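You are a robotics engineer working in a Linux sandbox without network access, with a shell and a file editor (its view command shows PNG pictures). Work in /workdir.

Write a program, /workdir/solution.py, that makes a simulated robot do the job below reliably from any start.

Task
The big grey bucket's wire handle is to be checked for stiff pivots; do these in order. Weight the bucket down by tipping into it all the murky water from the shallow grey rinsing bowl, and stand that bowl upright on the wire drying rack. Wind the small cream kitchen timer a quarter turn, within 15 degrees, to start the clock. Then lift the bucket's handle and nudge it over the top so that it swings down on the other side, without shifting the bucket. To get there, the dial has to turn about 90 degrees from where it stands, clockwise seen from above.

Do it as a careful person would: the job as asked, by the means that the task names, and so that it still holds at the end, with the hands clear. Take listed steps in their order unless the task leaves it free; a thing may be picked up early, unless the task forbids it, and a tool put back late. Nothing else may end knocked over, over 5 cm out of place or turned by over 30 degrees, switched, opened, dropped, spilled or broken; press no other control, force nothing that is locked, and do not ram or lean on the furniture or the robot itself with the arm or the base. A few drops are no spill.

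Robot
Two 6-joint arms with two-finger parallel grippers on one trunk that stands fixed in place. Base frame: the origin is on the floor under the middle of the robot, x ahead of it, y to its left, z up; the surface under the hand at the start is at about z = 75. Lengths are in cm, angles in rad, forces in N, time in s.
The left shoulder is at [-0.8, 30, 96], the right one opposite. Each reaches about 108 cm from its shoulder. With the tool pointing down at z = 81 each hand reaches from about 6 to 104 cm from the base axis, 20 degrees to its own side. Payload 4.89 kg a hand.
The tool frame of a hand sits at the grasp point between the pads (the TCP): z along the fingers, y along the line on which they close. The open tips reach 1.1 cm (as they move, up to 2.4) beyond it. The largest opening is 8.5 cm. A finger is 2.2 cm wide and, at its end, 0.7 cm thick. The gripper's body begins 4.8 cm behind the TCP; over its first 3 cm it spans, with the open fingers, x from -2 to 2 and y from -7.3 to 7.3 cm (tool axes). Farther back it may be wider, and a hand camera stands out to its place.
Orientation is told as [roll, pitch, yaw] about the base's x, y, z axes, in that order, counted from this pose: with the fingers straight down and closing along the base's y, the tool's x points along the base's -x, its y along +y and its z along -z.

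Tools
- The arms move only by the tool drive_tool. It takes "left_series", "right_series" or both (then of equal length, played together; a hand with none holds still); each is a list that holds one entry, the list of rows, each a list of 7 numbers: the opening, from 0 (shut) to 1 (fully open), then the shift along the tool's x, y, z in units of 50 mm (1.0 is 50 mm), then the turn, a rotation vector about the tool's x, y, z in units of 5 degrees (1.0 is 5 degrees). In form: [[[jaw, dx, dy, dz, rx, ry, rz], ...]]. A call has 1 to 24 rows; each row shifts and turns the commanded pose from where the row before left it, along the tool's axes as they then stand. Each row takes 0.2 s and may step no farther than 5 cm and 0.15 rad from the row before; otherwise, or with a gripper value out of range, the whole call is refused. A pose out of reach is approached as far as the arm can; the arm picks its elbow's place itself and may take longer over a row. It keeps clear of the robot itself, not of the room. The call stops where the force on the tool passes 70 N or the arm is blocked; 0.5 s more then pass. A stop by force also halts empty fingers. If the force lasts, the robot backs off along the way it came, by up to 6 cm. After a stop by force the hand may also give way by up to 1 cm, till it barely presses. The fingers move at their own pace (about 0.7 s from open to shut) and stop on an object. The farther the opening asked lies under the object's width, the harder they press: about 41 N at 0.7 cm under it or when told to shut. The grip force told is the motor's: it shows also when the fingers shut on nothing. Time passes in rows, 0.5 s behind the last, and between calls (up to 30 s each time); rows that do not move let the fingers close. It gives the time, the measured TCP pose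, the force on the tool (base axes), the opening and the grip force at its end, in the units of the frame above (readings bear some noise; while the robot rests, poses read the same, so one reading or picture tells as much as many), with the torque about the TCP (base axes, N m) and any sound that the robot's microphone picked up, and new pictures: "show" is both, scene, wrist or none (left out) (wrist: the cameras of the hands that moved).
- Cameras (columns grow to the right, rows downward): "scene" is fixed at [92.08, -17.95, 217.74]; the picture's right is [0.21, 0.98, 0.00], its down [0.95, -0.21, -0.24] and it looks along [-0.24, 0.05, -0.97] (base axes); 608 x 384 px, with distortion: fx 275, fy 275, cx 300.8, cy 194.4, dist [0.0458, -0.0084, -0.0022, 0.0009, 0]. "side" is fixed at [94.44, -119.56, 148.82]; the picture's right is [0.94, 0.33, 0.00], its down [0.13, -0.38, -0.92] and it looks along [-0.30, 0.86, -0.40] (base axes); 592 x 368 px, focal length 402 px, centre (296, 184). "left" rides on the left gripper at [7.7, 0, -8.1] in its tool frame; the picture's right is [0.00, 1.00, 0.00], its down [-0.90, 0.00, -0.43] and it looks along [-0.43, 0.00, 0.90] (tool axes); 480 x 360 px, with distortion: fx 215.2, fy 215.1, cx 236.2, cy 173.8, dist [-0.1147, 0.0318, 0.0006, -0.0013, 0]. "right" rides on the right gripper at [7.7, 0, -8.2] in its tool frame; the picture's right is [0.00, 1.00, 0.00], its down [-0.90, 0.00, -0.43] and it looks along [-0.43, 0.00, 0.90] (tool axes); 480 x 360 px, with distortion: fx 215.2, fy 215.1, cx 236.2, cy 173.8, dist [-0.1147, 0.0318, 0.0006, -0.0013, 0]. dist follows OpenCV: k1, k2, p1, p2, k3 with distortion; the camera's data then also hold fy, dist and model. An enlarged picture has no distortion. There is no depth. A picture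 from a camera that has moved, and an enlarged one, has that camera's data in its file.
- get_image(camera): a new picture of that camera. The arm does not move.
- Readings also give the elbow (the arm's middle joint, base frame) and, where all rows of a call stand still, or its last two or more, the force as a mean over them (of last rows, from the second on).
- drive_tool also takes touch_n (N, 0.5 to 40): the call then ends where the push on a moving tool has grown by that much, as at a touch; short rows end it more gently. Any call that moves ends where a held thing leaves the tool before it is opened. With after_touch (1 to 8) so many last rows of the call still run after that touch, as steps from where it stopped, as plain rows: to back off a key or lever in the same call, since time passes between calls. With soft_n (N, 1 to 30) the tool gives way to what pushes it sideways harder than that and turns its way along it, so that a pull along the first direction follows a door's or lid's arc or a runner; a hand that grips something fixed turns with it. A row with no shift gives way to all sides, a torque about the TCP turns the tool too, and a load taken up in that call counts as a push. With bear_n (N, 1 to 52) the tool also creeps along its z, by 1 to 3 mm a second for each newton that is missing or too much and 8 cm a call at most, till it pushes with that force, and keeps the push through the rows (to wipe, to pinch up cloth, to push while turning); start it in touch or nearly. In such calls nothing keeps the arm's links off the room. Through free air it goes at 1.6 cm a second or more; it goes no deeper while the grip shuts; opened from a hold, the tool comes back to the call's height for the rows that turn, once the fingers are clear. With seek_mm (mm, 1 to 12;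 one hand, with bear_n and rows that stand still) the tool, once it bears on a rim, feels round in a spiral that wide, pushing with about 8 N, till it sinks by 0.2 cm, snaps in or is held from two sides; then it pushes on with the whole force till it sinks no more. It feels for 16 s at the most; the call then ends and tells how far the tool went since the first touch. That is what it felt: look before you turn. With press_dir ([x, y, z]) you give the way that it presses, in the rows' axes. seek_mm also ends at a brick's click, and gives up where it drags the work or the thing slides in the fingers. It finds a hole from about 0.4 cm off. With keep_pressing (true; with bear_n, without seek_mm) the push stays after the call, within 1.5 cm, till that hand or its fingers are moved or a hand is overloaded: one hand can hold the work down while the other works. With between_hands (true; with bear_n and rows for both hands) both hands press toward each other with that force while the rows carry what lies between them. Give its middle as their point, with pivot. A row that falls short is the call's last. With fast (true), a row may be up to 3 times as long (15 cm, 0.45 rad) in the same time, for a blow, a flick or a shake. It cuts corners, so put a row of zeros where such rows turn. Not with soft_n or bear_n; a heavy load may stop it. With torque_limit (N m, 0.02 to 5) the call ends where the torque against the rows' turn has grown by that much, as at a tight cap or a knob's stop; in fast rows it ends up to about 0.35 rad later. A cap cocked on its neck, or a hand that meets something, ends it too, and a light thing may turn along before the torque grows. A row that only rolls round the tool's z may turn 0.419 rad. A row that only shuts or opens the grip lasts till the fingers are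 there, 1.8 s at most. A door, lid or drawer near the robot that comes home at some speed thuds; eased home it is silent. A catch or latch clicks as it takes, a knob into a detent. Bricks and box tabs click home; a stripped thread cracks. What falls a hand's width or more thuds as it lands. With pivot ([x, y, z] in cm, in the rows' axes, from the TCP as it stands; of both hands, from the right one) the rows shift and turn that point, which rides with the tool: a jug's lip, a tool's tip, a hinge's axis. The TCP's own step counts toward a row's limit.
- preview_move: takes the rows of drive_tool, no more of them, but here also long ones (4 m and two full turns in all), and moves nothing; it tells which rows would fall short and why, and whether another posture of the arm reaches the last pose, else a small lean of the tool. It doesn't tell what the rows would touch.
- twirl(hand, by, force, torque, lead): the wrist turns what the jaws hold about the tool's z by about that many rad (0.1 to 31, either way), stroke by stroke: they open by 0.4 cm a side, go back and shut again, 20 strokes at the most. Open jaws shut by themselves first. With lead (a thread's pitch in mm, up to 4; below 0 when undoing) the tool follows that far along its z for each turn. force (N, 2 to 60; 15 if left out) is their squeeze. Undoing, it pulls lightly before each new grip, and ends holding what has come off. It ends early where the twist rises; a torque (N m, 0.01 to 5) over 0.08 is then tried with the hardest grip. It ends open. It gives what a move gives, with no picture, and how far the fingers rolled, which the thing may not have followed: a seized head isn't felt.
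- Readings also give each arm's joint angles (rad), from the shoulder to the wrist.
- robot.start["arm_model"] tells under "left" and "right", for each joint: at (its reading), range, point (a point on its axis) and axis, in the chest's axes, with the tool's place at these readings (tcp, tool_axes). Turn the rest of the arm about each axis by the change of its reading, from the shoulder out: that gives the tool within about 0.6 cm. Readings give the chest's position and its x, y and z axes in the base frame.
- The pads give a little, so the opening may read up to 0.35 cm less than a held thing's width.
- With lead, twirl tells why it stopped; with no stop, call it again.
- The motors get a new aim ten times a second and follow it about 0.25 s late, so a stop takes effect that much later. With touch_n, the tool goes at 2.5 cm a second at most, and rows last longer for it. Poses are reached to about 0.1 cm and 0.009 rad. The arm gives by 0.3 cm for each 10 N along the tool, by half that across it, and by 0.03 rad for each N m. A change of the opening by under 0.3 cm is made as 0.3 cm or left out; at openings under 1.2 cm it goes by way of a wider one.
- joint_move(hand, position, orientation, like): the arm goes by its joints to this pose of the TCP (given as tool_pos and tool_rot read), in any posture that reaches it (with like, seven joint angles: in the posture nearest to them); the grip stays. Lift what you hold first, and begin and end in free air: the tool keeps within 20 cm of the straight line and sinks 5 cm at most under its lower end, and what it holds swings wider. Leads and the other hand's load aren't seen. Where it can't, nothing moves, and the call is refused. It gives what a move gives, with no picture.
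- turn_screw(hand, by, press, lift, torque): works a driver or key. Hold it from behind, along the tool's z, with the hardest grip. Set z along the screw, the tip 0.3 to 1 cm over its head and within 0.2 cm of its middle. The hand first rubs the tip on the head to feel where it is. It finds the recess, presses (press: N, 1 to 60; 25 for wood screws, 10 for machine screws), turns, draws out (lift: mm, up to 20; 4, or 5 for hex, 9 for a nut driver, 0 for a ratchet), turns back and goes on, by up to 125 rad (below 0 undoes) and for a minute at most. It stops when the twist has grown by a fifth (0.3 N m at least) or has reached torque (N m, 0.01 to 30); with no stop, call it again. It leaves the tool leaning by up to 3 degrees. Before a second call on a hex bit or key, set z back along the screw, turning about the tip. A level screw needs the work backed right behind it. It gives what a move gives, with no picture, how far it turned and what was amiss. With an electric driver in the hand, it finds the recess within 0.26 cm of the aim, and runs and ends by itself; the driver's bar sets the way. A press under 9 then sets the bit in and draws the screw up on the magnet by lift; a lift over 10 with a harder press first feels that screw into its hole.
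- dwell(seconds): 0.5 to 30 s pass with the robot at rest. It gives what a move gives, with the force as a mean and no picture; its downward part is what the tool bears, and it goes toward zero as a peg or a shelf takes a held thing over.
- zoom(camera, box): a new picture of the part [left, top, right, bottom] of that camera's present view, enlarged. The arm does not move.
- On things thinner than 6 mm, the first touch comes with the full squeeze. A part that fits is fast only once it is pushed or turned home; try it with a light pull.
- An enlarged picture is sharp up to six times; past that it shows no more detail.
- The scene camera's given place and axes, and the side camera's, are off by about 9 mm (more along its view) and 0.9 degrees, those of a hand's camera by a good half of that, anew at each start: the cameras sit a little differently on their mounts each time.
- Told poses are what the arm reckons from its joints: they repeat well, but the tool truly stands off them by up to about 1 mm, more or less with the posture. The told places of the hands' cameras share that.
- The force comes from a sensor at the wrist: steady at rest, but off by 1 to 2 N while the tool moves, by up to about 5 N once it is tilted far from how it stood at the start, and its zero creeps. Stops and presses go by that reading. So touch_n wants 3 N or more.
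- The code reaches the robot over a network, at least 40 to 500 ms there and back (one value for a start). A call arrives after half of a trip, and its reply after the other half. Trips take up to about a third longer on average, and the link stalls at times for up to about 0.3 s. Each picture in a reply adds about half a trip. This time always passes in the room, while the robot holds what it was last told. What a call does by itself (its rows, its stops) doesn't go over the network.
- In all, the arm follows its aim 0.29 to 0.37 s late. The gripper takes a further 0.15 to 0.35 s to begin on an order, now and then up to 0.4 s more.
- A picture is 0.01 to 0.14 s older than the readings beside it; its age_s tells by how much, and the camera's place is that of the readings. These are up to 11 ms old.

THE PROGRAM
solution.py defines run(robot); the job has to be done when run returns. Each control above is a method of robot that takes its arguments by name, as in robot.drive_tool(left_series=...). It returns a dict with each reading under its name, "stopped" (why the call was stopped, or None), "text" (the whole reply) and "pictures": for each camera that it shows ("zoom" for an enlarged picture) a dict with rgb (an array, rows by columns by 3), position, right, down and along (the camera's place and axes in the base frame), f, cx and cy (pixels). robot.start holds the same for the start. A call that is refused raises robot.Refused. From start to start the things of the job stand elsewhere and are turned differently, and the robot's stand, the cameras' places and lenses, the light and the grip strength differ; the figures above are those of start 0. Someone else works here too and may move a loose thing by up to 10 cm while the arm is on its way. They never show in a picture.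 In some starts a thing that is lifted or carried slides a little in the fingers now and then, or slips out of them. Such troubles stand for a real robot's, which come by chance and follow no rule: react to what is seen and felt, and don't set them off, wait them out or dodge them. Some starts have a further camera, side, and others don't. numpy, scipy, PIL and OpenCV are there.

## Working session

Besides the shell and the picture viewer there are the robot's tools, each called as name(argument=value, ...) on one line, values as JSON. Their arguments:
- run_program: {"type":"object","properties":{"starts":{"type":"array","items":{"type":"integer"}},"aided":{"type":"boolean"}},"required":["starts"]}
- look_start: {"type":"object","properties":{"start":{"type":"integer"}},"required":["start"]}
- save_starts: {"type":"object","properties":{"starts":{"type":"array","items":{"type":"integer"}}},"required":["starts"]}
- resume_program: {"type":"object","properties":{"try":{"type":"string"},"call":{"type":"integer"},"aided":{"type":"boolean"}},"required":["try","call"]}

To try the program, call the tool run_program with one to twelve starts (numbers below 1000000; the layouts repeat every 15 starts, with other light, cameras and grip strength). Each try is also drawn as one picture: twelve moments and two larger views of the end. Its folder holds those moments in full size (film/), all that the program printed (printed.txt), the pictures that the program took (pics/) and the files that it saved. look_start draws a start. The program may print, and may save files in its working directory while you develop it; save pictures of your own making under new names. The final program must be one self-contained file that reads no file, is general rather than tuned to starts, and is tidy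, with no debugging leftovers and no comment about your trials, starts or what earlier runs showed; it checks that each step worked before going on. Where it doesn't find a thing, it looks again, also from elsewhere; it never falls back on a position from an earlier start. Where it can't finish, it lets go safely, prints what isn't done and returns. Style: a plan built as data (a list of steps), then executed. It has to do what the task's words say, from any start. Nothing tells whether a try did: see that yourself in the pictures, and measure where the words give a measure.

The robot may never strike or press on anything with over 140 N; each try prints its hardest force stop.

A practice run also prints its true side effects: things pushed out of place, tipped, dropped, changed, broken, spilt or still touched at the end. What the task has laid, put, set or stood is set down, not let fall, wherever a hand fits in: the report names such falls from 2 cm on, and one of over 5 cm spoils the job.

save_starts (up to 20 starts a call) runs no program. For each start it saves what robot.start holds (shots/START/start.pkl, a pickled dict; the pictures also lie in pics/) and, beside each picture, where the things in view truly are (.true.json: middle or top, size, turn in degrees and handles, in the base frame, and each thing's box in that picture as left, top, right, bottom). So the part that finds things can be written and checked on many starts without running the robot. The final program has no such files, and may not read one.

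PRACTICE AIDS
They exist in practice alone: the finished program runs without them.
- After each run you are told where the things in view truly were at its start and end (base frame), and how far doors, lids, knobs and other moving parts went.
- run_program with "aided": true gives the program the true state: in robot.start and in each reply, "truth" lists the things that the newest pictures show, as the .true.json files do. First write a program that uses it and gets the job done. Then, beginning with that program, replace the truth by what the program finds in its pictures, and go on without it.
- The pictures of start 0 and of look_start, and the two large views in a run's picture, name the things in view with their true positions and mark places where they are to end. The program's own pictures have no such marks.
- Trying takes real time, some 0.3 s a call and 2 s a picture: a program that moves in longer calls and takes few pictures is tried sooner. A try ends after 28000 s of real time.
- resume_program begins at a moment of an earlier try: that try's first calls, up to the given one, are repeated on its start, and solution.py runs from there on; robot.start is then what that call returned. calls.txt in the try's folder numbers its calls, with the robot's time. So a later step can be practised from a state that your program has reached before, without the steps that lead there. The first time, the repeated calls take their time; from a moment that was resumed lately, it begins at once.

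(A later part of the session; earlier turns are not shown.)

```bash
cd /workdir; ls; ls dev runs; cat dev/base.py
```

```text
dev
pics
runs
shots
solution.py
start0
summ.py
dev:
base.py
e1.py
e2.py
e3.py
e4.py
e5.py
k1.py
k2.py
k3.py
k4.py
k5.py
mont.py

runs:
002_start0
003_start0
004_start0
005_start0
006_start0
007_start1
007_start2
007_start20
007_start21
007_start3
007_start8
008_start3
import numpy as np, cv2, pickle, time
from scipy.spatial.transform import Rotation as Rot
np.set_printoptions(precision=2, suppress=True, linewidth=160)
R0 = np.diag([-1.0, 1.0, -1.0])
def unit(v):
    v = np.asarray(v, float); return v / np.linalg.norm(v)
def rot(axis, deg):
    return Rot.from_rotvec(unit(axis) * np.radians(deg)).as_matrix()
def rpy2R(r): return Rot.from_euler('xyz', r).as_matrix() @ R0
def R2rpy(R): return Rot.from_matrix(R @ R0.T).as_euler('xyz')
def frame(z, y):
    z = unit(z); y = unit(np.asarray(y, float) - z * np.dot(y, z))
    return np.column_stack([np.cross(y, z), y, z])
X, Y, Z = np.eye(3)
class Bot:
    def __init__(s, robot):
        s.r = robot; s.last = robot.start; s.n = 0
        s.jaw = {h: min(1.0, s.last[h + '_grip_width'] / 8.5) for h in ('left', 'right')}
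    def pose(s, h):
        return np.array(s.last[h + '_tool_pos'], float), rpy2R(s.last[h + '_tool_rot'])
    def take(s, rep):
        s.last = {**s.last, **rep}; return rep
    def rows(s, h, way, step, turn, jaw):
        p, R = s.pose(h); out = []
        for q, S in way:
            q = np.asarray(q, float); w = Rot.from_matrix(R.T @ S).as_rotvec()
            n = max(1, int(np.ceil(max(np.linalg.norm(q - p) / step, np.linalg.norm(w) / turn))))
            d = (q - p) / n; dR = Rot.from_rotvec(w / n).as_matrix()
            for i in range(n):
                out.append([jaw, *(R.T @ d / 5), *(np.degrees(w / n) / 5)]); R = R @ dR
            p = q
        return [[float(x) for x in r] for r in out]
    def go(s, h, way, step=4.5, turn=0.14, jaw=None, **kw):
        if jaw is not None: s.jaw[h] = jaw
        rows = s.rows(h, way, step, turn, s.jaw[h])
        for i in range(0, len(rows), 24):
            rep = s.take(s.r.drive_tool(**{h + '_series': [rows[i:i + 24]]}, **kw))
            if rep['stopped']: print('STOP', rep['stopped']); break
        p, R = s.pose(h)
        print(h, 't', s.last['t'], 'at', p, 'err', p - way[-1][0], 'rot', np.degrees(Rot.from_matrix(R @ way[-1][1].T).as_rotvec()), 'F', s.last[h + '_contact_force'], 'M', s.last[h + '_moment'], 'w', s.last[h + '_grip_width'])
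        return rep
    def grip(s, h, jaw, n=1):
        s.jaw[h] = jaw
        rep = s.take(s.r.drive_tool(**{h + '_series': [[[jaw, 0, 0, 0, 0, 0, 0]] * n]}))
        print('grip', s.last[h + '_grip_width'], s.last[h + '_grasp_force'], 'F', s.last[h + '_contact_force'], 'M', s.last[h + '_moment'])
        return rep
    def pic(s, cam, name=None):
        rep = s.take(s.r.get_image(camera=cam)); p = rep['pictures'][cam]
        if name: pickle.dump({**p, 'truth': rep.get('truth')}, open(name + '.pkl', 'wb'))
        return p
    def zoom(s, cam, P, rad, name=None):
        c = s.last_cam(cam)
        u = project(c, P); r = rad * c['f'] / np.dot(np.asarray(P) - c['position'], c['along'])
        H, W = c['rgb'].shape[:2]
        box = [int(max(0, u[0] - r)), int(max(0, u[1] - r * .75)), int(min(W, u[0] + r)), int(min(H, u[1] + r * .75))]
        rep = s.take(s.r.zoom(camera=cam, box=box)); p = rep['pictures']['zoom']
        if name: pickle.dump({**p, 'truth': rep.get('truth')}, open(name + '.pkl', 'wb'))
        return p
    def last_cam(s, cam):
        if cam in ('scene', 'side') and cam in s.r.start.get('pictures', {}): return s.r.start['pictures'][cam]
        return s.pic(cam)
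def project(c, P):
    d = np.asarray(P, float) - c['position']
    z = d @ c['along']; x = d @ c['right'] / z; y = d @ c['down'] / z
    k = c.get('dist')
    if k is not None:
        r2 = x * x + y * y; g = 1 + k[0] * r2 + k[1] * r2 ** 2 + k[4] * r2 ** 3
        x, y = x * g + 2 * k[2] * x * y + k[3] * (r2 + 2 * x * x), y * g + k[2] * (r2 + 2 * y * y) + 2 * k[3] * x * y
    return np.stack([c['f'] * x + c['cx'], c.get('fy', c['f']) * y + c['cy']], -1)
CAM = np.array([7.7, 0, -8.15]); CAMDIR = unit([-0.43, 0, 0.903])
def view(P, dist, az, down):
    """tool pose so that the camera looks at P from dist, heading az, 'down' degrees below level"""
    a = rot(Z, az) @ rot(Y, down) @ X
    Rc = frame(a, rot(Z, az) @ Y)
    R = Rc @ frame(CAMDIR, Y).T
    return np.asarray(P, float) - a * dist - R @ CAM, R
def truth(rep):
    t = rep['truth']
    if isinstance(t, dict): t = t['things']
    return {x['name']: ({**x, 'top': [*x['centre'][:2], 77.2]} if x['name'] == 'wire drying rack' and 'top' not in x else x) for x in t}
class Arm:
    def __init__(s, start, h):
        m = start['arm_model'][h]; k = [0, 1, 3, 4, 5, 6]
        A = np.array(start['chest axes']).T; o = np.array(start['chest position'])
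        s.at = np.array(m['at'])[k]; s.range = np.array(m['range'])[k]
        s.point = np.array(m['point'])[k] @ A.T + o; s.axis = np.array([unit(a) for a in np.array(m['axis'])[k] @ A.T])
        s.tcp = A @ m['tcp'] + o; s.R = A @ np.array(m['tool_axes']).T
    def fk(s, q):
        R = np.eye(3); t = np.zeros(3); P = []; W = []
        Rs = Rot.from_rotvec(s.axis * (q - s.at)[:, None]).as_matrix()
        for p, a, Rj in zip(s.point, s.axis, Rs):
            P.append(R @ p + t); W.append(R @ a)
            t = t + R @ (p - Rj @ p); R = R @ Rj
        return R @ s.tcp + t, R @ s.R, np.array(P), np.array(W)
    def ik(s, p, R, q):
        q = np.array(q, float)
        for _ in range(40):
            pp, RR, P, W = s.fk(q)
            e = np.r_[p - pp, 30 * Rot.from_matrix(R @ RR.T).as_rotvec()]
            if np.linalg.norm(e) < 0.05: return q, True
            J = np.vstack([np.cross(W, pp - P).T, 30 * W.T])
            d = np.linalg.solve(J.T @ J + 1.0 * np.eye(6), J.T @ e)
            q = np.clip(q + d * min(1, 0.3 / max(1e-9, np.abs(d).max())), s.range[:, 0], s.range[:, 1])
        return q, False
    def follow(s, q, way, verbose=False):
        p, R = s.fk(q)[:2]
        for t, S in way:
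            w = Rot.from_matrix(R.T @ S).as_rotvec(); n = max(1, int(max(np.linalg.norm(t - p) / 4, np.linalg.norm(w) / .14)))
            for i in range(1, n + 1):
                q, ok = s.ik(p + (t - p) * i / n, R @ Rot.from_rotvec(w * i / n).as_matrix(), q)
            p, R = t, S
            if verbose: print(ok, np.array(t), np.degrees(q).round(), 'w1', s.fk(q)[2][3], 'w2', s.fk(q)[2][4])
        return q
def joints(rep, h): return np.array(rep[h + '_joint angles'])[[0, 1, 3, 4, 5, 6]]
def body(A, q):
    p, R, P, W = A.fk(q); w = p - 24.2 * R[:, 2]
    a = unit(P[4] - P[3]); d = unit(w - P[4])
    links = [(P[2], P[3], 4.0, 10), (P[3] - 2 * a, P[4], 4.0, 5), (P[4] - d, w + d, 4.0, 5), (w - 2 * R[:, 2], p - 11 * R[:, 2], 4.0, 5)]
    pts = np.vstack([np.linspace(u, v, n) for u, v, r, n in links]); rad = np.concatenate([[r] * n for u, v, r, n in links])
    return pts, rad
def cyl_gap(pts, rad, c, r, top):
    dr = np.linalg.norm(pts[:, :2] - np.asarray(c)[:2], axis=1) - r; dz = pts[:, 2] - top
    return (np.where((dr > 0) & (dz > 0), np.hypot(dr, dz), np.maximum(dr, dz)) - rad).min()
def bowl_grip(off, side=1, tilt=45, a=9.8, b=7.4, dz=-0.45):
    """tool pose in the bowl frame (origin rim centre, x short axis, y long axis)"""
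    n = rot(Z, off) @ X; h = np.hypot(b * n[0], a * n[1])
    p = -np.array([b * b * n[0], a * a * n[1], 0]) / h + dz * Z
    return p, frame(rot(Z, off) @ rot(Y, -tilt) @ -Z, side * n)
```

```bash
cd /workdir; cat dev/e3.py; cat dev/e5.py; cat dev/k5.py; cat dev/mont.py; cat summ.py
```

```text
def ease(n):
    s = np.linspace(0, 1, n + 1)[1:]
    return s * s * (3 - 2 * s)
def run(robot):
    b = Bot(robot); T = dict(truth(robot.start))
    def look(cam='right', tag=''):
        b.pic(cam); T.update(truth(b.last)); t = T['grey rinsing bowl']
        p, R = b.pose('right')
        print('@', b.last['t'], tag, 'bowl', t['centre'], t['yaw'], t['tilt'], 'hand', R.T @ (np.array(t['centre']) - p), b.last['right_grip_width'], 'bk', T['slop bucket']['centre'][:2], T['slop bucket']['yaw'], 'dial', T['dial']['centre'][:2], T['dial']['now'], 'rack', T['wire drying rack']['top'][:2], T['slop bucket handle']['now'])
    def smooth(a, z, n):
        w = Rot.from_matrix(z[1] @ a[1].T).as_rotvec()
        return [(a[0] + (z[0] - a[0]) * s, Rot.from_rotvec(w * s).as_matrix() @ a[1]) for s in ease(n)]
    g, G = bowl_grip(15, side=-1)
    def tool(c, H): return np.array(c) + H @ g, H @ G
    b.go('left', [(np.array([40, 50, 128.]), rot(Z, 40) @ R0), (np.array([22, 85, 120.]), rot(Z, 85) @ R0)])
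    look('scene', 'start')
    def grasp():
        t = T['grey rinsing bowl']; c = np.array(t['centre']); c[2] = 81.4
        return c, (t['yaw'] + 90 + 90) % 180 - 90
    c, h = grasp(); p, R = tool(c, rot(Z, h))
    b.go('right', [(np.array([55, -30, 120.]), rot(Z, -20) @ R0), (np.array([80, -30, 112.]), R), (p - 5 * R[:, 2] + 4 * Z, R)], jaw=0.55)
    look('right', 'pre')
    c, h = grasp(); p, R = tool(c, rot(Z, h))
    b.go('right', [(p - 3.5 * R[:, 2], R)], step=2)
    look('right', 'pre2')
    b.go('right', [(p, R)], step=1, touch_n=4)
    b.grip('right', 0); look('right', 'grip')
    H = rot(Z, h)
    b.go('right', [tool(c + 3 * Z, H)], step=0.6); look('right', 'lift')
    c1 = c + [-8, 0, 22]
    b.go('right', [tool(*x) for x in smooth((c + 3 * Z, H), (c1, H), 14)]); look('right', 'up')
    bk = np.array(T['slop bucket']['centre']); hp = -35
    def pour(t):
        H = rot(Z, hp) @ rot(Y, t); low = min(0, (H @ [5.3, 0, -6.4])[2] - (H @ [8.5, 0, 0])[2])
        lip = np.array([bk[0], bk[1], 103.5 - low]) + rot(Z, hp) @ [0, 0, 0]
        return lip - H @ [8.5, 0, 0], H
    c2 = np.array([72, -5, 111.]); H2 = rot(Z, 5)
    b.go('right', [tool(*x) for x in smooth((c1, H), (c2, H2), 16)]); look('right', 'carry')
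    bk = np.array(T['slop bucket']['centre'])
    b.go('right', [tool(*x) for x in smooth((c2, H2), pour(0), 18)]); look('right', 'over')
    for t0, t1 in ((0, 30), (30, 50), (50, 70), (70, 90), (90, 110)):
        b.go('right', [tool(*pour(t)) for t in np.linspace(t0, t1, 11)[1:]]); look('right', 'pour %d' % t1)
    rep = b.take(robot.dwell(seconds=3))
    b.go('right', [tool(*pour(t)) for t in np.linspace(110, 0, 23)[1:]]); look('right', 'back')
    rk = np.array(T['wire drying rack']['top'])
    c3 = np.array([52, -15, 113.])
    b.go('right', [tool(c3, rot(Z, -80)), tool(rk * [1, 1, 0] + [0, -5, 111], rot(Z, -130)), tool(rk + [0, -5, 26], rot(Z, -180)), tool(rk + [0, -4, 14], rot(Z, -180)), tool(rk + [0, 0, 10], rot(Z, -180))], step=3, turn=0.1); look('right', 'above rack')
    rk = np.array(T['wire drying rack']['top'])
    b.go('right', [tool(rk + [0, 0, 8], rot(Z, -180))], step=1)
    b.go('right', [tool(rk + [0, 0, 5.4], rot(Z, -180))], step=0.2, touch_n=3); look('right', 'down')
    b.grip('right', 0.55)
    p, R = b.pose('right')
    b.go('right', [(p - 5 * R[:, 2], R), (p - 6 * R[:, 2] + 12 * Z, R)], step=1.5); look('right', 'released')
    b.go('right', [(np.array([50, -35, 110.]), rot(Z, -110) @ R0), (np.array([45, -45, 110.]), R0)], jaw=1.0); look('right', 'clear')
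    d = np.array(T['dial']['centre']); R = rot(Z, 45) @ R0
    b.go('right', [(d + [0, 0, 7], R)]); look('right', 'dial'); print(T.get('kitchen timer'))
    d = np.array(T['dial']['centre']); d[2] = 80.6
    b.go('right', [(d + 4 * Z, R), (d, R)], step=1.5)
    b.grip('right', 0.6); look('right', 'dial grip')
    b.take(robot.drive_tool(right_series=[[[0.6, 0, 0, 0, 0, 0, 0]] * 3], bear_n=9)); b.take(robot.drive_tool(right_series=[[[0.6, 0, 0, 0, 0, 0, 93 / 75]] * 15], bear_n=9)); look('right', 'turned'); print(T.get('kitchen timer'))
    b.grip('right', 1.0)
    b.go('right', [(d + 25 * Z, R0)]); look('right', 'left dial'); print(T.get('kitchen timer'))
    look('scene')
    hd = T['slop bucket handle']; pv = np.array(hd['pivot']); n = np.array(hd['handles'][0]) - pv; n[2] = 0; n = unit(n); u = np.cross(Z, n)
    def prod(th, al, sl, gap=0):
        zt = -n * np.cos(np.radians(al)) - Z * np.sin(np.radians(al)); m = -n * np.sin(np.radians(al)) + Z * np.cos(np.radians(al))
        C = pv + 14.6 * (rot(u, th) @ Z)
        return C - (0.95 + 1.1 + gap) * m + (sl - 2.4) * zt, frame(zt, u * SIDE)
    SIDE = -1
    p, R = prod(93, 55, 1.85); p = p - 1.0 * Z
    b.go('right', [(np.array([45, -35, 115.]), R0), (p + 5 * n + 10 * Z, R), (p + 3 * n, R)], jaw=0); look('right', 'handle')
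    b.go('right', [(p, R)], step=0.7); look('right', 'under')
    if 'side' in robot.start['pictures']: b.zoom('side', pv + 14 * n, 15)
    b.go('right', [prod(th, 55, np.interp(th, [45, 65, 76, 82, 93], [2, 1.1, 1.1, 1.6, 1.85])) for th in np.linspace(93, 60, 12)]); look('right', 'lifted')
    b.go('right', [prod(th, np.interp(th, [-15, 40], [85, 55]), np.interp(th, [45, 65], [2, 1.1])) for th in np.linspace(60, -15, 20)[1:]]); look('right', 'top')
    p, R = b.pose('right')
    b.go('right', [(p + 6 * Z + 5 * n, R)], step=1.5); look('scene', 'end')
def run(robot):
    b = Bot(robot); T = truth(robot.start)
    first = True
    for tilt, depth in ((40, 0.7), (35, 1.2), (30, 1.6), (25, 2.0), (35, 2.2)):
        t = T['grey rinsing bowl']; c = np.array(t['centre']); c[2] = 81.4
        H = rot(Z, (t['yaw'] + 90 + 90) % 180 - 90)
        g, G = bowl_grip(15, -1, tilt); R = H @ G; z = R[:, 2]; p = c + H @ g + depth * z
        print('=== tilt', tilt, depth)
        if first: b.go('right', [(np.array([55, -30, 120.]), rot(Z, -20) @ R0), (np.array([80, -30, 112.]), R)], jaw=0.55)
        first = False
        b.go('right', [(p - 6 * z + 3 * Z, R), (p - 5 * z, R)], jaw=0.55)
        b.go('right', [(p, R)], step=1, touch_n=4)
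        b.grip('right', 0)
        b.pic('right'); print('##', truth(b.last)['grey rinsing bowl'])
        p, R = b.pose('right')
        b.go('right', [(p + 3 * Z, R)], step=0.7)
        b.zoom('side', p + 3 * Z, 9); print('##', truth(b.last)['grey rinsing bowl'])
        b.zoom('right', p + 3 * Z - R[:, 2], 4.5)
        b.go('right', [(p, R)], step=0.7)
        b.grip('right', 0.55)
        b.go('right', [(p - 5 * z, R), (p - 6 * z + 3 * Z, R)], step=2)
        b.pic('side'); T = truth(b.last)
    print(' ' * 1500)
from base import *
st=pickle.load(open('/workdir/shots/0/start.pkl','rb'))
A=Arm(st,'right'); q0=joints(st,'right')
def grip(off,side,tilt=25):
    g,G=bowl_grip(off,side,tilt); return g+2.1*G[:,2],G
for tilt in (25,28):
  for off in (-15,0,10,20):
    g,G=grip(off,-1,tilt); H=rot(Z,40); p=np.array([104.7,-17,81.4])+H@g; R=H@G
    q=A.follow(q0,[(np.array([75,-30,115.]),R),(p,R)]); q,ok=A.ik(p,R,q)
    pts,rad=body(A,q); q2,ok2=A.ik(p+8*Z,R,q)
    print(tilt,off,ok,ok2,np.degrees(q).round(),'low %.1f pot %.1f bottle %.1f'%((pts[:20,2]-4).min(),cyl_gap(pts,rad,np.array([69.7,-28.7,0]),5.8,89.7),cyl_gap(pts,rad,np.array([86.2,-60.2,0]),2.7,90.1)))
g,G=grip(0,-1)
def tool(c,H): return np.array(c)+H@g, H@G
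def pour(bk,h,phi,t):
    d=rot(Z,phi)@X; ax=np.cross(Z,d); H=rot(Z,h)@rot(ax,t)
    L=np.array([8.5**2*d[0],10.9**2*d[1],0])/np.hypot(8.5*d[0],10.9*d[1]); low=min(0,(H@(-3.2*d-6.4*Z))[2])
    return tool(np.array([bk[0],bk[1],103.5-low])-H@L,H)
for phi in (0,-45,45,90,-90):
 for h in range(-80,121,20):
  res=[]
  for bk in ((52,15),(44,6)):
   q=A.follow(q0,[tool([80,-20,105],rot(Z,40))])
   q=A.follow(q,[pour(bk,h,phi,0)]); Q=[]; OK=True; W=[]
   for t in range(0,106,15):
    p,R=pour(bk,h,phi,t); q,ok=A.ik(p,R,q); OK&=ok; Q.append(np.degrees(q)); W.append(A.fk(q)[2][4])
    if not ok: break
   Q=np.array(Q); W=np.array(W)
   res.append((OK,'elb %.0f q5 %.0f-%.0f q4 %.0f-%.0f q6 %.0f-%.0f w2 %s'%(Q[:,2].min(),Q[:,4].min(),Q[:,4].max(),Q[:,3].min(),Q[:,3].max(),Q[:,5].min(),Q[:,5].max(),W[0].round())))
  if all(r[0] for r in res): print(phi,h,res[0][1],'|',res[1][1])
import sys
from PIL import Image, ImageDraw
out=sys.argv[1]; cols=int(sys.argv[2]); fs=sys.argv[3:]
ims=[Image.open(f).convert('RGB') for f in fs]
w=max(i.width for i in ims); h=max(i.height for i in ims)
W=Image.new('RGB',(w*cols,h*((len(ims)+cols-1)//cols)))
for k,i in enumerate(ims):
    W.paste(i,((k%cols)*w,(k//cols)*h)); ImageDraw.Draw(W).text(((k%cols)*w+3,(k//cols)*h+3),'/'.join(fs[k].split('/')[-3::2]),fill=(255,0,0))
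W.save(out)
import json,pickle,numpy as np,glob,sys
from PIL import Image
for s in map(int,sys.argv[1:]):
    d=pickle.load(open(f'shots/{s}/start.pkl','rb'))
    T={}
    for f in glob.glob(f'shots/{s}/pics/*.true.json'):
        for t in json.load(open(f))['things']: T[t['name']]=t
    print('---',s,list(d['pictures']),d['left_tool_pos'],d['right_tool_pos'],d['chest position'], 'scene',d['pictures']['scene']['position'],d['pictures']['scene']['f'], d['pictures']['scene']['rgb'].shape)
    for n,t in T.items():
        print('  ',n,{k:v for k,v in t.items() if k not in('name','box','moves')})
```

```bash
cd /workdir; python dev/mont.py pics/a.png 2 start0/pics/000_scene.png start0/pics/000_side.png start0/pics/000_left.png start0/pics/000_right.png; python summ.py 0 1 2 3 4 5 6 7 8 9 10 11 12 13 14 | grep -e '---' | cut -c1-220; ls runs/007_start21 runs/007_start21/pics | head -60
```

```text
--- 0 ['scene', 'right', 'left', 'side'] [37.87, 8.56, 130.31] [36.62, -30.18, 131.67] [-0.0, 0.02, 96.01] scene [ 92.08 -17.95 217.74] 275.0 (384, 608, 3)
--- 1 ['scene', 'right', 'left', 'side'] [37.61, 9.43, 126.58] [44.87, -33.57, 126.58] [0.0, 0.0, 96.01] scene [ 95.51  -8.88 212.06] 292.6 (384, 608, 3)
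--- 2 ['scene', 'right', 'left', 'side'] [36.61, 12.82, 126.6] [38.34, -28.21, 126.63] [0.0, -0.0, 96.0] scene [ 78.89 -47.24 204.8 ] 275.8 (384, 608, 3)
--- 3 ['scene', 'right', 'left', 'side'] [37.56, 9.94, 126.59] [32.08, -21.83, 132.45] [0.0, -0.01, 96.02] scene [ 76.31 -44.13 209.73] 263.3 (384, 608, 3)
--- 4 ['scene', 'right', 'left', 'side'] [36.7, 12.73, 130.49] [45.61, -32.6, 126.57] [0.0, 0.0, 95.97] scene [ 73.23 -33.79 216.22] 318.0 (384, 608, 3)
--- 5 ['scene', 'right', 'left', 'side'] [37.53, 9.67, 131.81] [38.75, -27.36, 131.0] [-0.01, 0.0, 95.99] scene [ 74.67  -9.   215.64] 290.3 (384, 608, 3)
--- 6 ['scene', 'right', 'left', 'side'] [38.53, 4.97, 126.58] [45.01, -33.47, 126.56] [0.01, 0.02, 95.97] scene [102.15 -26.97 210.21] 279.9 (384, 608, 3)
--- 7 ['scene', 'right', 'left', 'side'] [43.47, 18.91, 126.62] [38.34, -28.19, 126.56] [0.01, -0.0, 96.0] scene [ 73.18 -45.85 206.18] 296.2 (384, 608, 3)
--- 8 ['scene', 'right', 'left', 'side'] [38.23, 6.91, 126.58] [45.67, -32.55, 126.64] [0.01, -0.0, 96.02] scene [ 75.2  -49.38 209.49] 303.4 (384, 608, 3)
--- 9 ['scene', 'right', 'left', 'side'] [37.0, 11.77, 128.92] [38.35, -28.17, 128.98] [0.0, 0.0, 96.0] scene [ 82.09 -36.77 211.75] 266.5 (384, 608, 3)
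--- 10 ['scene', 'right', 'left', 'side'] [38.36, 5.39, 132.59] [47.16, -30.29, 126.57] [0.0, 0.0, 95.98] scene [ 81.45  10.17 210.48] 405.0 (384, 608, 3)
--- 11 ['scene', 'right', 'left', 'side'] [38.33, 5.71, 133.02] [36.83, -29.83, 133.22] [0.01, -0.02, 95.99] scene [ 96.56 -33.66 215.92] 291.1 (384, 608, 3)
--- 12 ['scene', 'right', 'left', 'side'] [37.28, 10.68, 126.6] [39.46, -26.3, 130.0] [-0.01, 0.0, 95.99] scene [ 96.81 -14.22 212.27] 300.4 (384, 608, 3)
--- 13 ['scene', 'right', 'left', 'side'] [38.37, 5.7, 126.6] [32.83, -20.67, 133.13] [-0.01, 0.01, 95.99] scene [ 67.59 -10.25 216.69] 337.6 (384, 608, 3)
--- 14 ['scene', 'right', 'left', 'side'] [38.38, 5.56, 126.65] [33.01, -20.32, 133.68] [0.0, -0.01, 96.01] scene [ 97.03 -20.82 210.78] 287.4 (384, 608, 3)
runs/007_start21:
calls.txt
film
film.png
pics
printed.txt
solution.py

runs/007_start21/pics:
000_left.json
000_left.png
000_right.json
000_right.png
000_scene.json
000_scene.png
000_side.json
000_side.png
002_scene.json
002_scene.png
006_right.json
006_right.png
008_right.json
008_right.png
012_right.json
012_right.png
014_right.json
014_right.png
017_right.json
017_right.png
019_right.json
019_right.png
022_right.json
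022_right.png
024_right.json
024_right.png
027_right.json
027_right.png
029_right.json
029_right.png
032_right.json
032_right.png
034_right.json
034_right.png
039_right.json
039_right.png
043_right.json
043_right.png
047_right.json
047_right.png
051_right.json
051_right.png
054_right.json
054_right.png
056_right.json
056_right.png
060_right.json
060_right.png
064_right.json
064_right.png
067_right.json
```

View /workdir/pics/a.png

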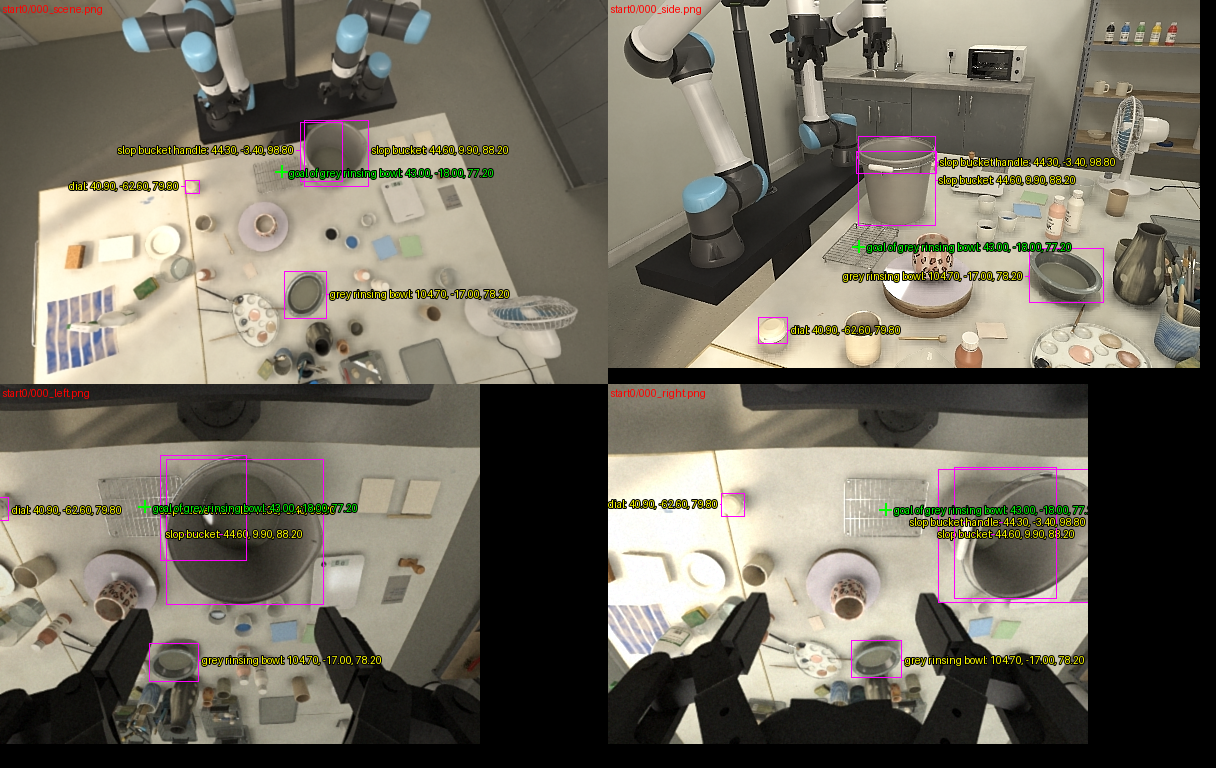

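```bash
cd /workdir; python - <<'E'
import json,glob
for s in range(15):
    T={}
    for f in glob.glob(f'shots/{s}/pics/*.true.json'):
        for t in json.load(open(f))['things']: T[t['name']]=t
    g=lambda n,k: T.get(n,{}).get(k)
    print(s,'bowl',g('grey rinsing bowl','centre'),g('grey rinsing bowl','yaw'),'rack',g('wire drying rack','top') or g('wire drying rack','centre'),g('wire drying rack','yaw'),'bk',g('slop bucket','centre'),g('slop bucket','yaw'),'dial',g('dial','centre'))
print(json.dumps(T,indent=0)[:2500].replace('\n',' '))
E
cat runs/007_start21/printed.txt | grep -e '^@' -e STOP | cut -c1-260 | head -30; cat runs/007_start21/calls.txt | head -20
```

```text
0 bowl [104.7, -17.0, 78.2] -50.0 rack [43.0, -18.0, 77.2] -90.0 bk [44.6, 9.9, 88.2] -1.0 dial [40.9, -62.6, 79.8]
1 bowl [104.7, -22.0, 78.2] -50.0 rack [43.0, -23.0, 77.2] -90.0 bk [47.7, 8.9, 88.2] 12.0 dial [43.9, -41.9, 79.8]
2 bowl [99.7, -17.0, 78.2] -50.0 rack [38.0, -18.0, 77.2] -90.0 bk [47.0, 15.0, 88.2] 0.0 dial [39.0, -46.4, 79.8]
3 bowl [99.7, -22.0, 78.2] -50.0 rack [38.0, -23.0, 77.2] -90.0 bk [47.0, 10.0, 88.2] 0.0 dial [36.5, -57.1, 79.8]
4 bowl [104.7, -22.0, 78.2] -50.0 rack [43.0, -23.0, 77.2] -90.0 bk [48.8, 10.8, 88.2] 3.0 dial [32.5, -46.0, 79.8]
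5 bowl [99.7, -22.0, 78.2] -50.0 rack [38.0, -23.0, 77.2] -90.0 bk [47.0, 10.0, 88.2] 0.0 dial [37.0, -40.3, 79.8]
6 bowl [99.7, -22.0, 78.2] -50.0 rack [38.0, -23.0, 77.2] -90.0 bk [43.7, 9.9, 88.2] 6.0 dial [40.9, -54.1, 79.8]
7 bowl [99.7, -17.0, 78.2] -50.0 rack [38.0, -18.0, 77.2] -90.0 bk [47.0, 15.0, 88.2] 0.0 dial [39.0, -39.1, 79.8]
8 bowl [99.7, -22.0, 78.2] -50.0 rack [38.0, -23.0, 77.2] -90.0 bk [45.0, 6.3, 88.2] -88.0 dial [40.5, -44.9, 79.8]
9 bowl [99.7, -17.0, 78.2] -50.0 rack [38.0, -18.0, 77.2] -90.0 bk [47.0, 15.0, 88.2] 0.0 dial [44.7, -51.6, 79.8]
10 bowl [99.7, -22.0, 78.2] -50.0 rack [38.0, -23.0, 77.2] -90.0 bk [47.0, 10.0, 88.2] 0.0 dial [36.6, -62.0, 79.8]
11 bowl [99.7, -22.0, 78.2] -50.0 rack [38.0, -23.0, 77.2] -90.0 bk [47.0, 10.0, 88.2] 0.0 dial [45.8, -66.7, 79.8]
12 bowl [104.7, -17.0, 78.2] -50.0 rack [43.0, -18.0, 77.2] -90.0 bk [52.0, 15.0, 88.2] 0.0 dial [50.6, -50.6, 79.8]
13 bowl [99.7, -22.0, 78.2] -50.0 rack [38.0, -23.0, 77.2] -90.0 bk [47.0, 10.0, 88.2] 0.0 dial [33.2, -62.6, 79.8]
14 bowl [104.7, -22.0, 78.2] -50.0 rack [43.0, -23.0, 77.2] -90.0 bk [52.0, 10.0, 88.2] 0.0 dial [40.8, -57.7, 79.8]
{ "grey rinsing bowl": { "name": "grey rinsing bowl", "centre": [ 104.7, -22.0, 78.2 ], "size": [ 21.8, 17.0, 6.4 ], "yaw": -50.0, "tilt": 0, "foot_top_z": [ 75.0, 81.4 ], "box": [ 152, 267, 194, 305 ] }, "slop bucket": { "name": "slop bucket", "centre": [ 52.0, 10.0, 88.2 ], "size": [ 28.0, 27.6, 26.5 ], "yaw": 0.0, "tilt": 0, "foot_top_z": [ 75.0, 101.5 ], "box": [ 189, 120, 345, 258 ] }, "wire drying rack": { "name": "wire drying rack", "top": [ 43.0, -23.0, 77.2 ], "size": [ 20.0, 14.0 ], "yaw": -90.0 }, "dial": { "name": "dial", "centre": [ 40.8, -57.7, 79.8 ], "moves": "turns", "axis": [ 0.0, 0.0, -1.0 ], "pivot": [ 40.8, -57.7, 78.9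 ], "now": 0.0, "shut_open": [ 0.0, 355.0 ], "box": [ -2, 114, 28, 137 ] }, "slop bucket handle": { "name": "slop bucket handle", "centre": [ 52.0, -3.3, 98.8 ], "handles": [ [ 52.0, -4.6, 98.7 ] ], "moves": "turns", "axis": [ 1.0, 0.0, 0.0 ], "pivot": [ 52.0, 10.0, 99.5 ], "now": 93.0, "shut_open": [ 93.0, -93.0 ], "box": [ 183, 120, 270, 217 ] } }
@ 4.8 start bowl [99.7, -22.0, 78.2] -50.0 0 hand [-58.39   1.47  48.44] 8.52 bk [43.7, 9.9] 6.0 dial [40.9, -54.1] 0.0 rack [38.0, -23.0] 93.0
@ 13.1 pre bowl [99.7, -22.0, 78.2] -50.0 0 hand [-1.27 -0.64 15.03] 4.72 bk [43.7, 9.9] 6.0 dial [40.9, -54.1] 0.0 rack [38.0, -23.0] 93.0
@ 14.7 pre2 bowl [99.7, -22.0, 78.2] -50.0 0 hand [-1.45 -3.39 10.89] 4.72 bk [43.7, 9.9] 6.0 dial [40.9, -54.1] 0.0 rack [38.0, -23.0] 93.0
@ 18.8 grip bowl [99.8, -22.0, 78.2] -51.0 0 hand [-1.27 -3.54  7.27] 1.44 bk [43.7, 9.9] 6.0 dial [40.9, -54.1] 0.0 rack [38.0, -23.0] 93.0
@ 21.1 lift bowl [99.9, -21.9, 81.3] -51.0 1 hand [-1.28 -3.6   7.38] 1.44 bk [43.7, 9.9] 6.0 dial [40.9, -54.1] 0.0 rack [38.0, -23.0] 93.0
STOP stopped in row 7 (right hand): the held thing left the tool; the commanded pose is now the measured one
@ 23.3 up bowl [96.4, -25.2, 78.2] -57.0 0 hand [ 0.73  6.45 13.58] 0.0 bk [43.7, 9.9] 6.0 dial [40.9, -54.1] 0.0 rack [38.0, -23.0] 93.0
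@ 27.9 carry bowl [96.4, -25.2, 78.2] -57.0 0 hand [26.03  6.17 39.58] 0.0 bk [43.7, 9.9] 6.0 dial [40.9, -54.1] 0.0 rack [38.0, -23.0] 93.0
@ 32.6 over bowl [96.4, -25.2, 78.2] -57.0 0 hand [ 16.03 -32.44  76.77] 0.0 bk [43.7, 9.9] 6.0 dial [40.9, -54.1] 0.0 rack [38.0, -23.0] 93.0
@ 35.6 pour 30 bowl [96.4, -25.2, 78.2] -57.0 0 hand [ 17.01 -63.83  53.99] 0.0 bk [43.7, 9.9] 6.0 dial [40.9, -54.1] 0.0 rack [38.0, -23.0] 93.0
@ 38.6 pour 50 bowl [96.4, -25.2, 78.2] -57.0 0 hand [ 15.  -75.7  31.1] 0.0 bk [43.7, 9.9] 6.0 dial [40.9, -54.1] 0.0 rack [38.0, -23.0] 93.0
@ 41.6 pour 70 bowl [96.4, -25.2, 78.2] -57.0 0 hand [ 11.32 -78.7    6.1 ] 0.0 bk [43.7, 9.9] 6.0 dial [40.9, -54.1] 0.0 rack [38.0, -23.0] 93.0
@ 44.6 pour 90 bowl [96.4, -25.2, 78.2] -57.0 0 hand [  5.77 -73.88 -16.01] 0.0 bk [43.7, 9.9] 6.0 dial [40.9, -54.1] 0.0 rack [38.0, -23.0] 93.0
@ 47.7 pour 110 bowl [96.4, -25.2, 78.2] -57.0 0 hand [  0.19 -61.13 -35.88] 0.0 bk [43.7, 9.9] 6.0 dial [40.9, -54.1] 0.0 rack [38.0, -23.0] 93.0
@ 56.7 back bowl [96.4, -25.2, 78.2] -57.0 0 hand [ 15.45 -32.55  76.87] 0.0 bk [43.7, 9.9] 6.0 dial [40.9, -54.1] 0.0 rack [38.0, -23.0] 93.0
@ 65.8 above rack bowl [96.4, -25.2, 78.2] -57.0 0 hand [-18.71  40.02 -27.97] 0.0 bk [43.7, 9.9] 6.0 dial [40.9, -54.1] 0.0 rack [38.0, -23.0] 93.0
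@ 70.9 down bowl [96.4, -25.2, 78.2] -57.0 0 hand [-18.57  37.02 -31.24] 0.0 bk [43.7, 9.9] 6.0 dial [40.9, -54.1] 0.0 rack [38.0, -23.0] 93.0
@ 76.3 released bowl [96.4, -25.2, 78.2] -57.0 0 hand [-18.57  45.38 -16.97] 4.72 bk [43.7, 9.9] 6.0 dial [40.9, -54.1] 0.0 rack [38.0, -23.0] 93.0
@ 81.8 clear bowl [96.4, -25.2, 78.2] -57.0 0 hand [-51.3   19.5   32.03] 8.52 bk [43.7, 9.9] 6.0 dial [40.9, -54.1] 0.0 rack [38.0, -23.0] 93.0
@ 84.0 dial bowl [96.4, -25.2, 78.2] -57.0 0 hand [-59.91 -18.62   8.13] 8.52 bk [43.7, 9.9] 6.0 dial [40.9, -54.1] 0.0 rack [38.0, -23.0] 93.0
@ 87.4 dial grip bowl [96.4, -25.2, 78.2] -57.0 0 hand [-59.58 -19.1    2.55] 6.16 bk [43.7, 9.9] 6.0 dial [40.9, -54.1] 0.0 rack [38.0, -23.0] 93.0
@ 93.0 turned bowl [96.4, -25.2, 78.2] -57.0 0 hand [-15.78  60.54   2.33] 6.16 bk [43.7, 9.9] 6.0 dial [40.9, -54.1] 92.4 rack [38.0, -23.0] 93.0
@ 97.5 left dial bowl [96.4, -25.2, 78.2] -57.0 0 hand [-55.35  29.27  27.21] 8.52 bk [43.7, 9.9] 6.0 dial [40.9, -54.1] 91.9 rack [38.0, -23.0] 93.0
@ 97.5  bowl [96.4, -25.2, 78.2] -57.0 0 hand [-55.35  29.27  27.21] 8.52 bk [43.7, 9.9] 6.0 dial [40.9, -54.1] 91.9 rack [38.0, -23.0] 93.0
@ 102.9 handle bowl [96.4, -25.2, 78.2] -57.0 0 hand [ 28.62 -48.52   3.19] 0.0 bk [43.7, 9.9] 6.0 dial [40.9, -54.1] 91.4 rack [38.0, -23.0] 93.0
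@ 105.0 under bowl [96.4, -25.2, 78.2] -57.0 0 hand [ 30.3  -48.65   1.46] 0.0 bk [43.7, 9.9] 6.0 dial [40.9, -54.1] 91.2 rack [38.0, -23.0] 93.0
@ 108.6 lifted bowl [96.4, -25.2, 78.2] -57.0 0 hand [ 37.1  -48.66   8.64] 0.0 bk [43.7, 9.9] 6.0 dial [40.9, -54.1] 90.8 rack [38.0, -23.0] 59.6
@ 113.4 top bowl [96.4, -25.2, 78.2] -57.0 0 hand [ 45.52 -48.44  31.69] 0.0 bk [43.7, 9.9] 6.0 dial [40.9, -54.1] 90.4 rack [38.0, -23.0] -93.0
@ 115.6 end bowl [96.4, -25.2, 78.2] -57.0 0 hand [ 40.98 -48.44  38.15] 0.0 bk [43.7, 9.9] 6.0 dial [40.9, -54.1] 90.1 rack [38.0, -23.0] -93.0
1 4.8 s drive_tool
2 4.9 s get_image
3 10.6 s drive_tool
4 13.1 s drive_tool
5 13.2 s get_image
6 14.7 s drive_tool
7 14.8 s get_image
8 17.2 s drive_tool
9 18.8 s drive_tool
10 19.0 s get_image
11 21.1 s drive_tool
12 21.3 s get_image
13 23.3 s drive_tool
14 23.5 s get_image
15 27.9 s drive_tool
16 28.1 s get_image
17 32.6 s drive_tool
18 32.7 s get_image
19 35.6 s drive_tool
20 35.7 s get_image
```

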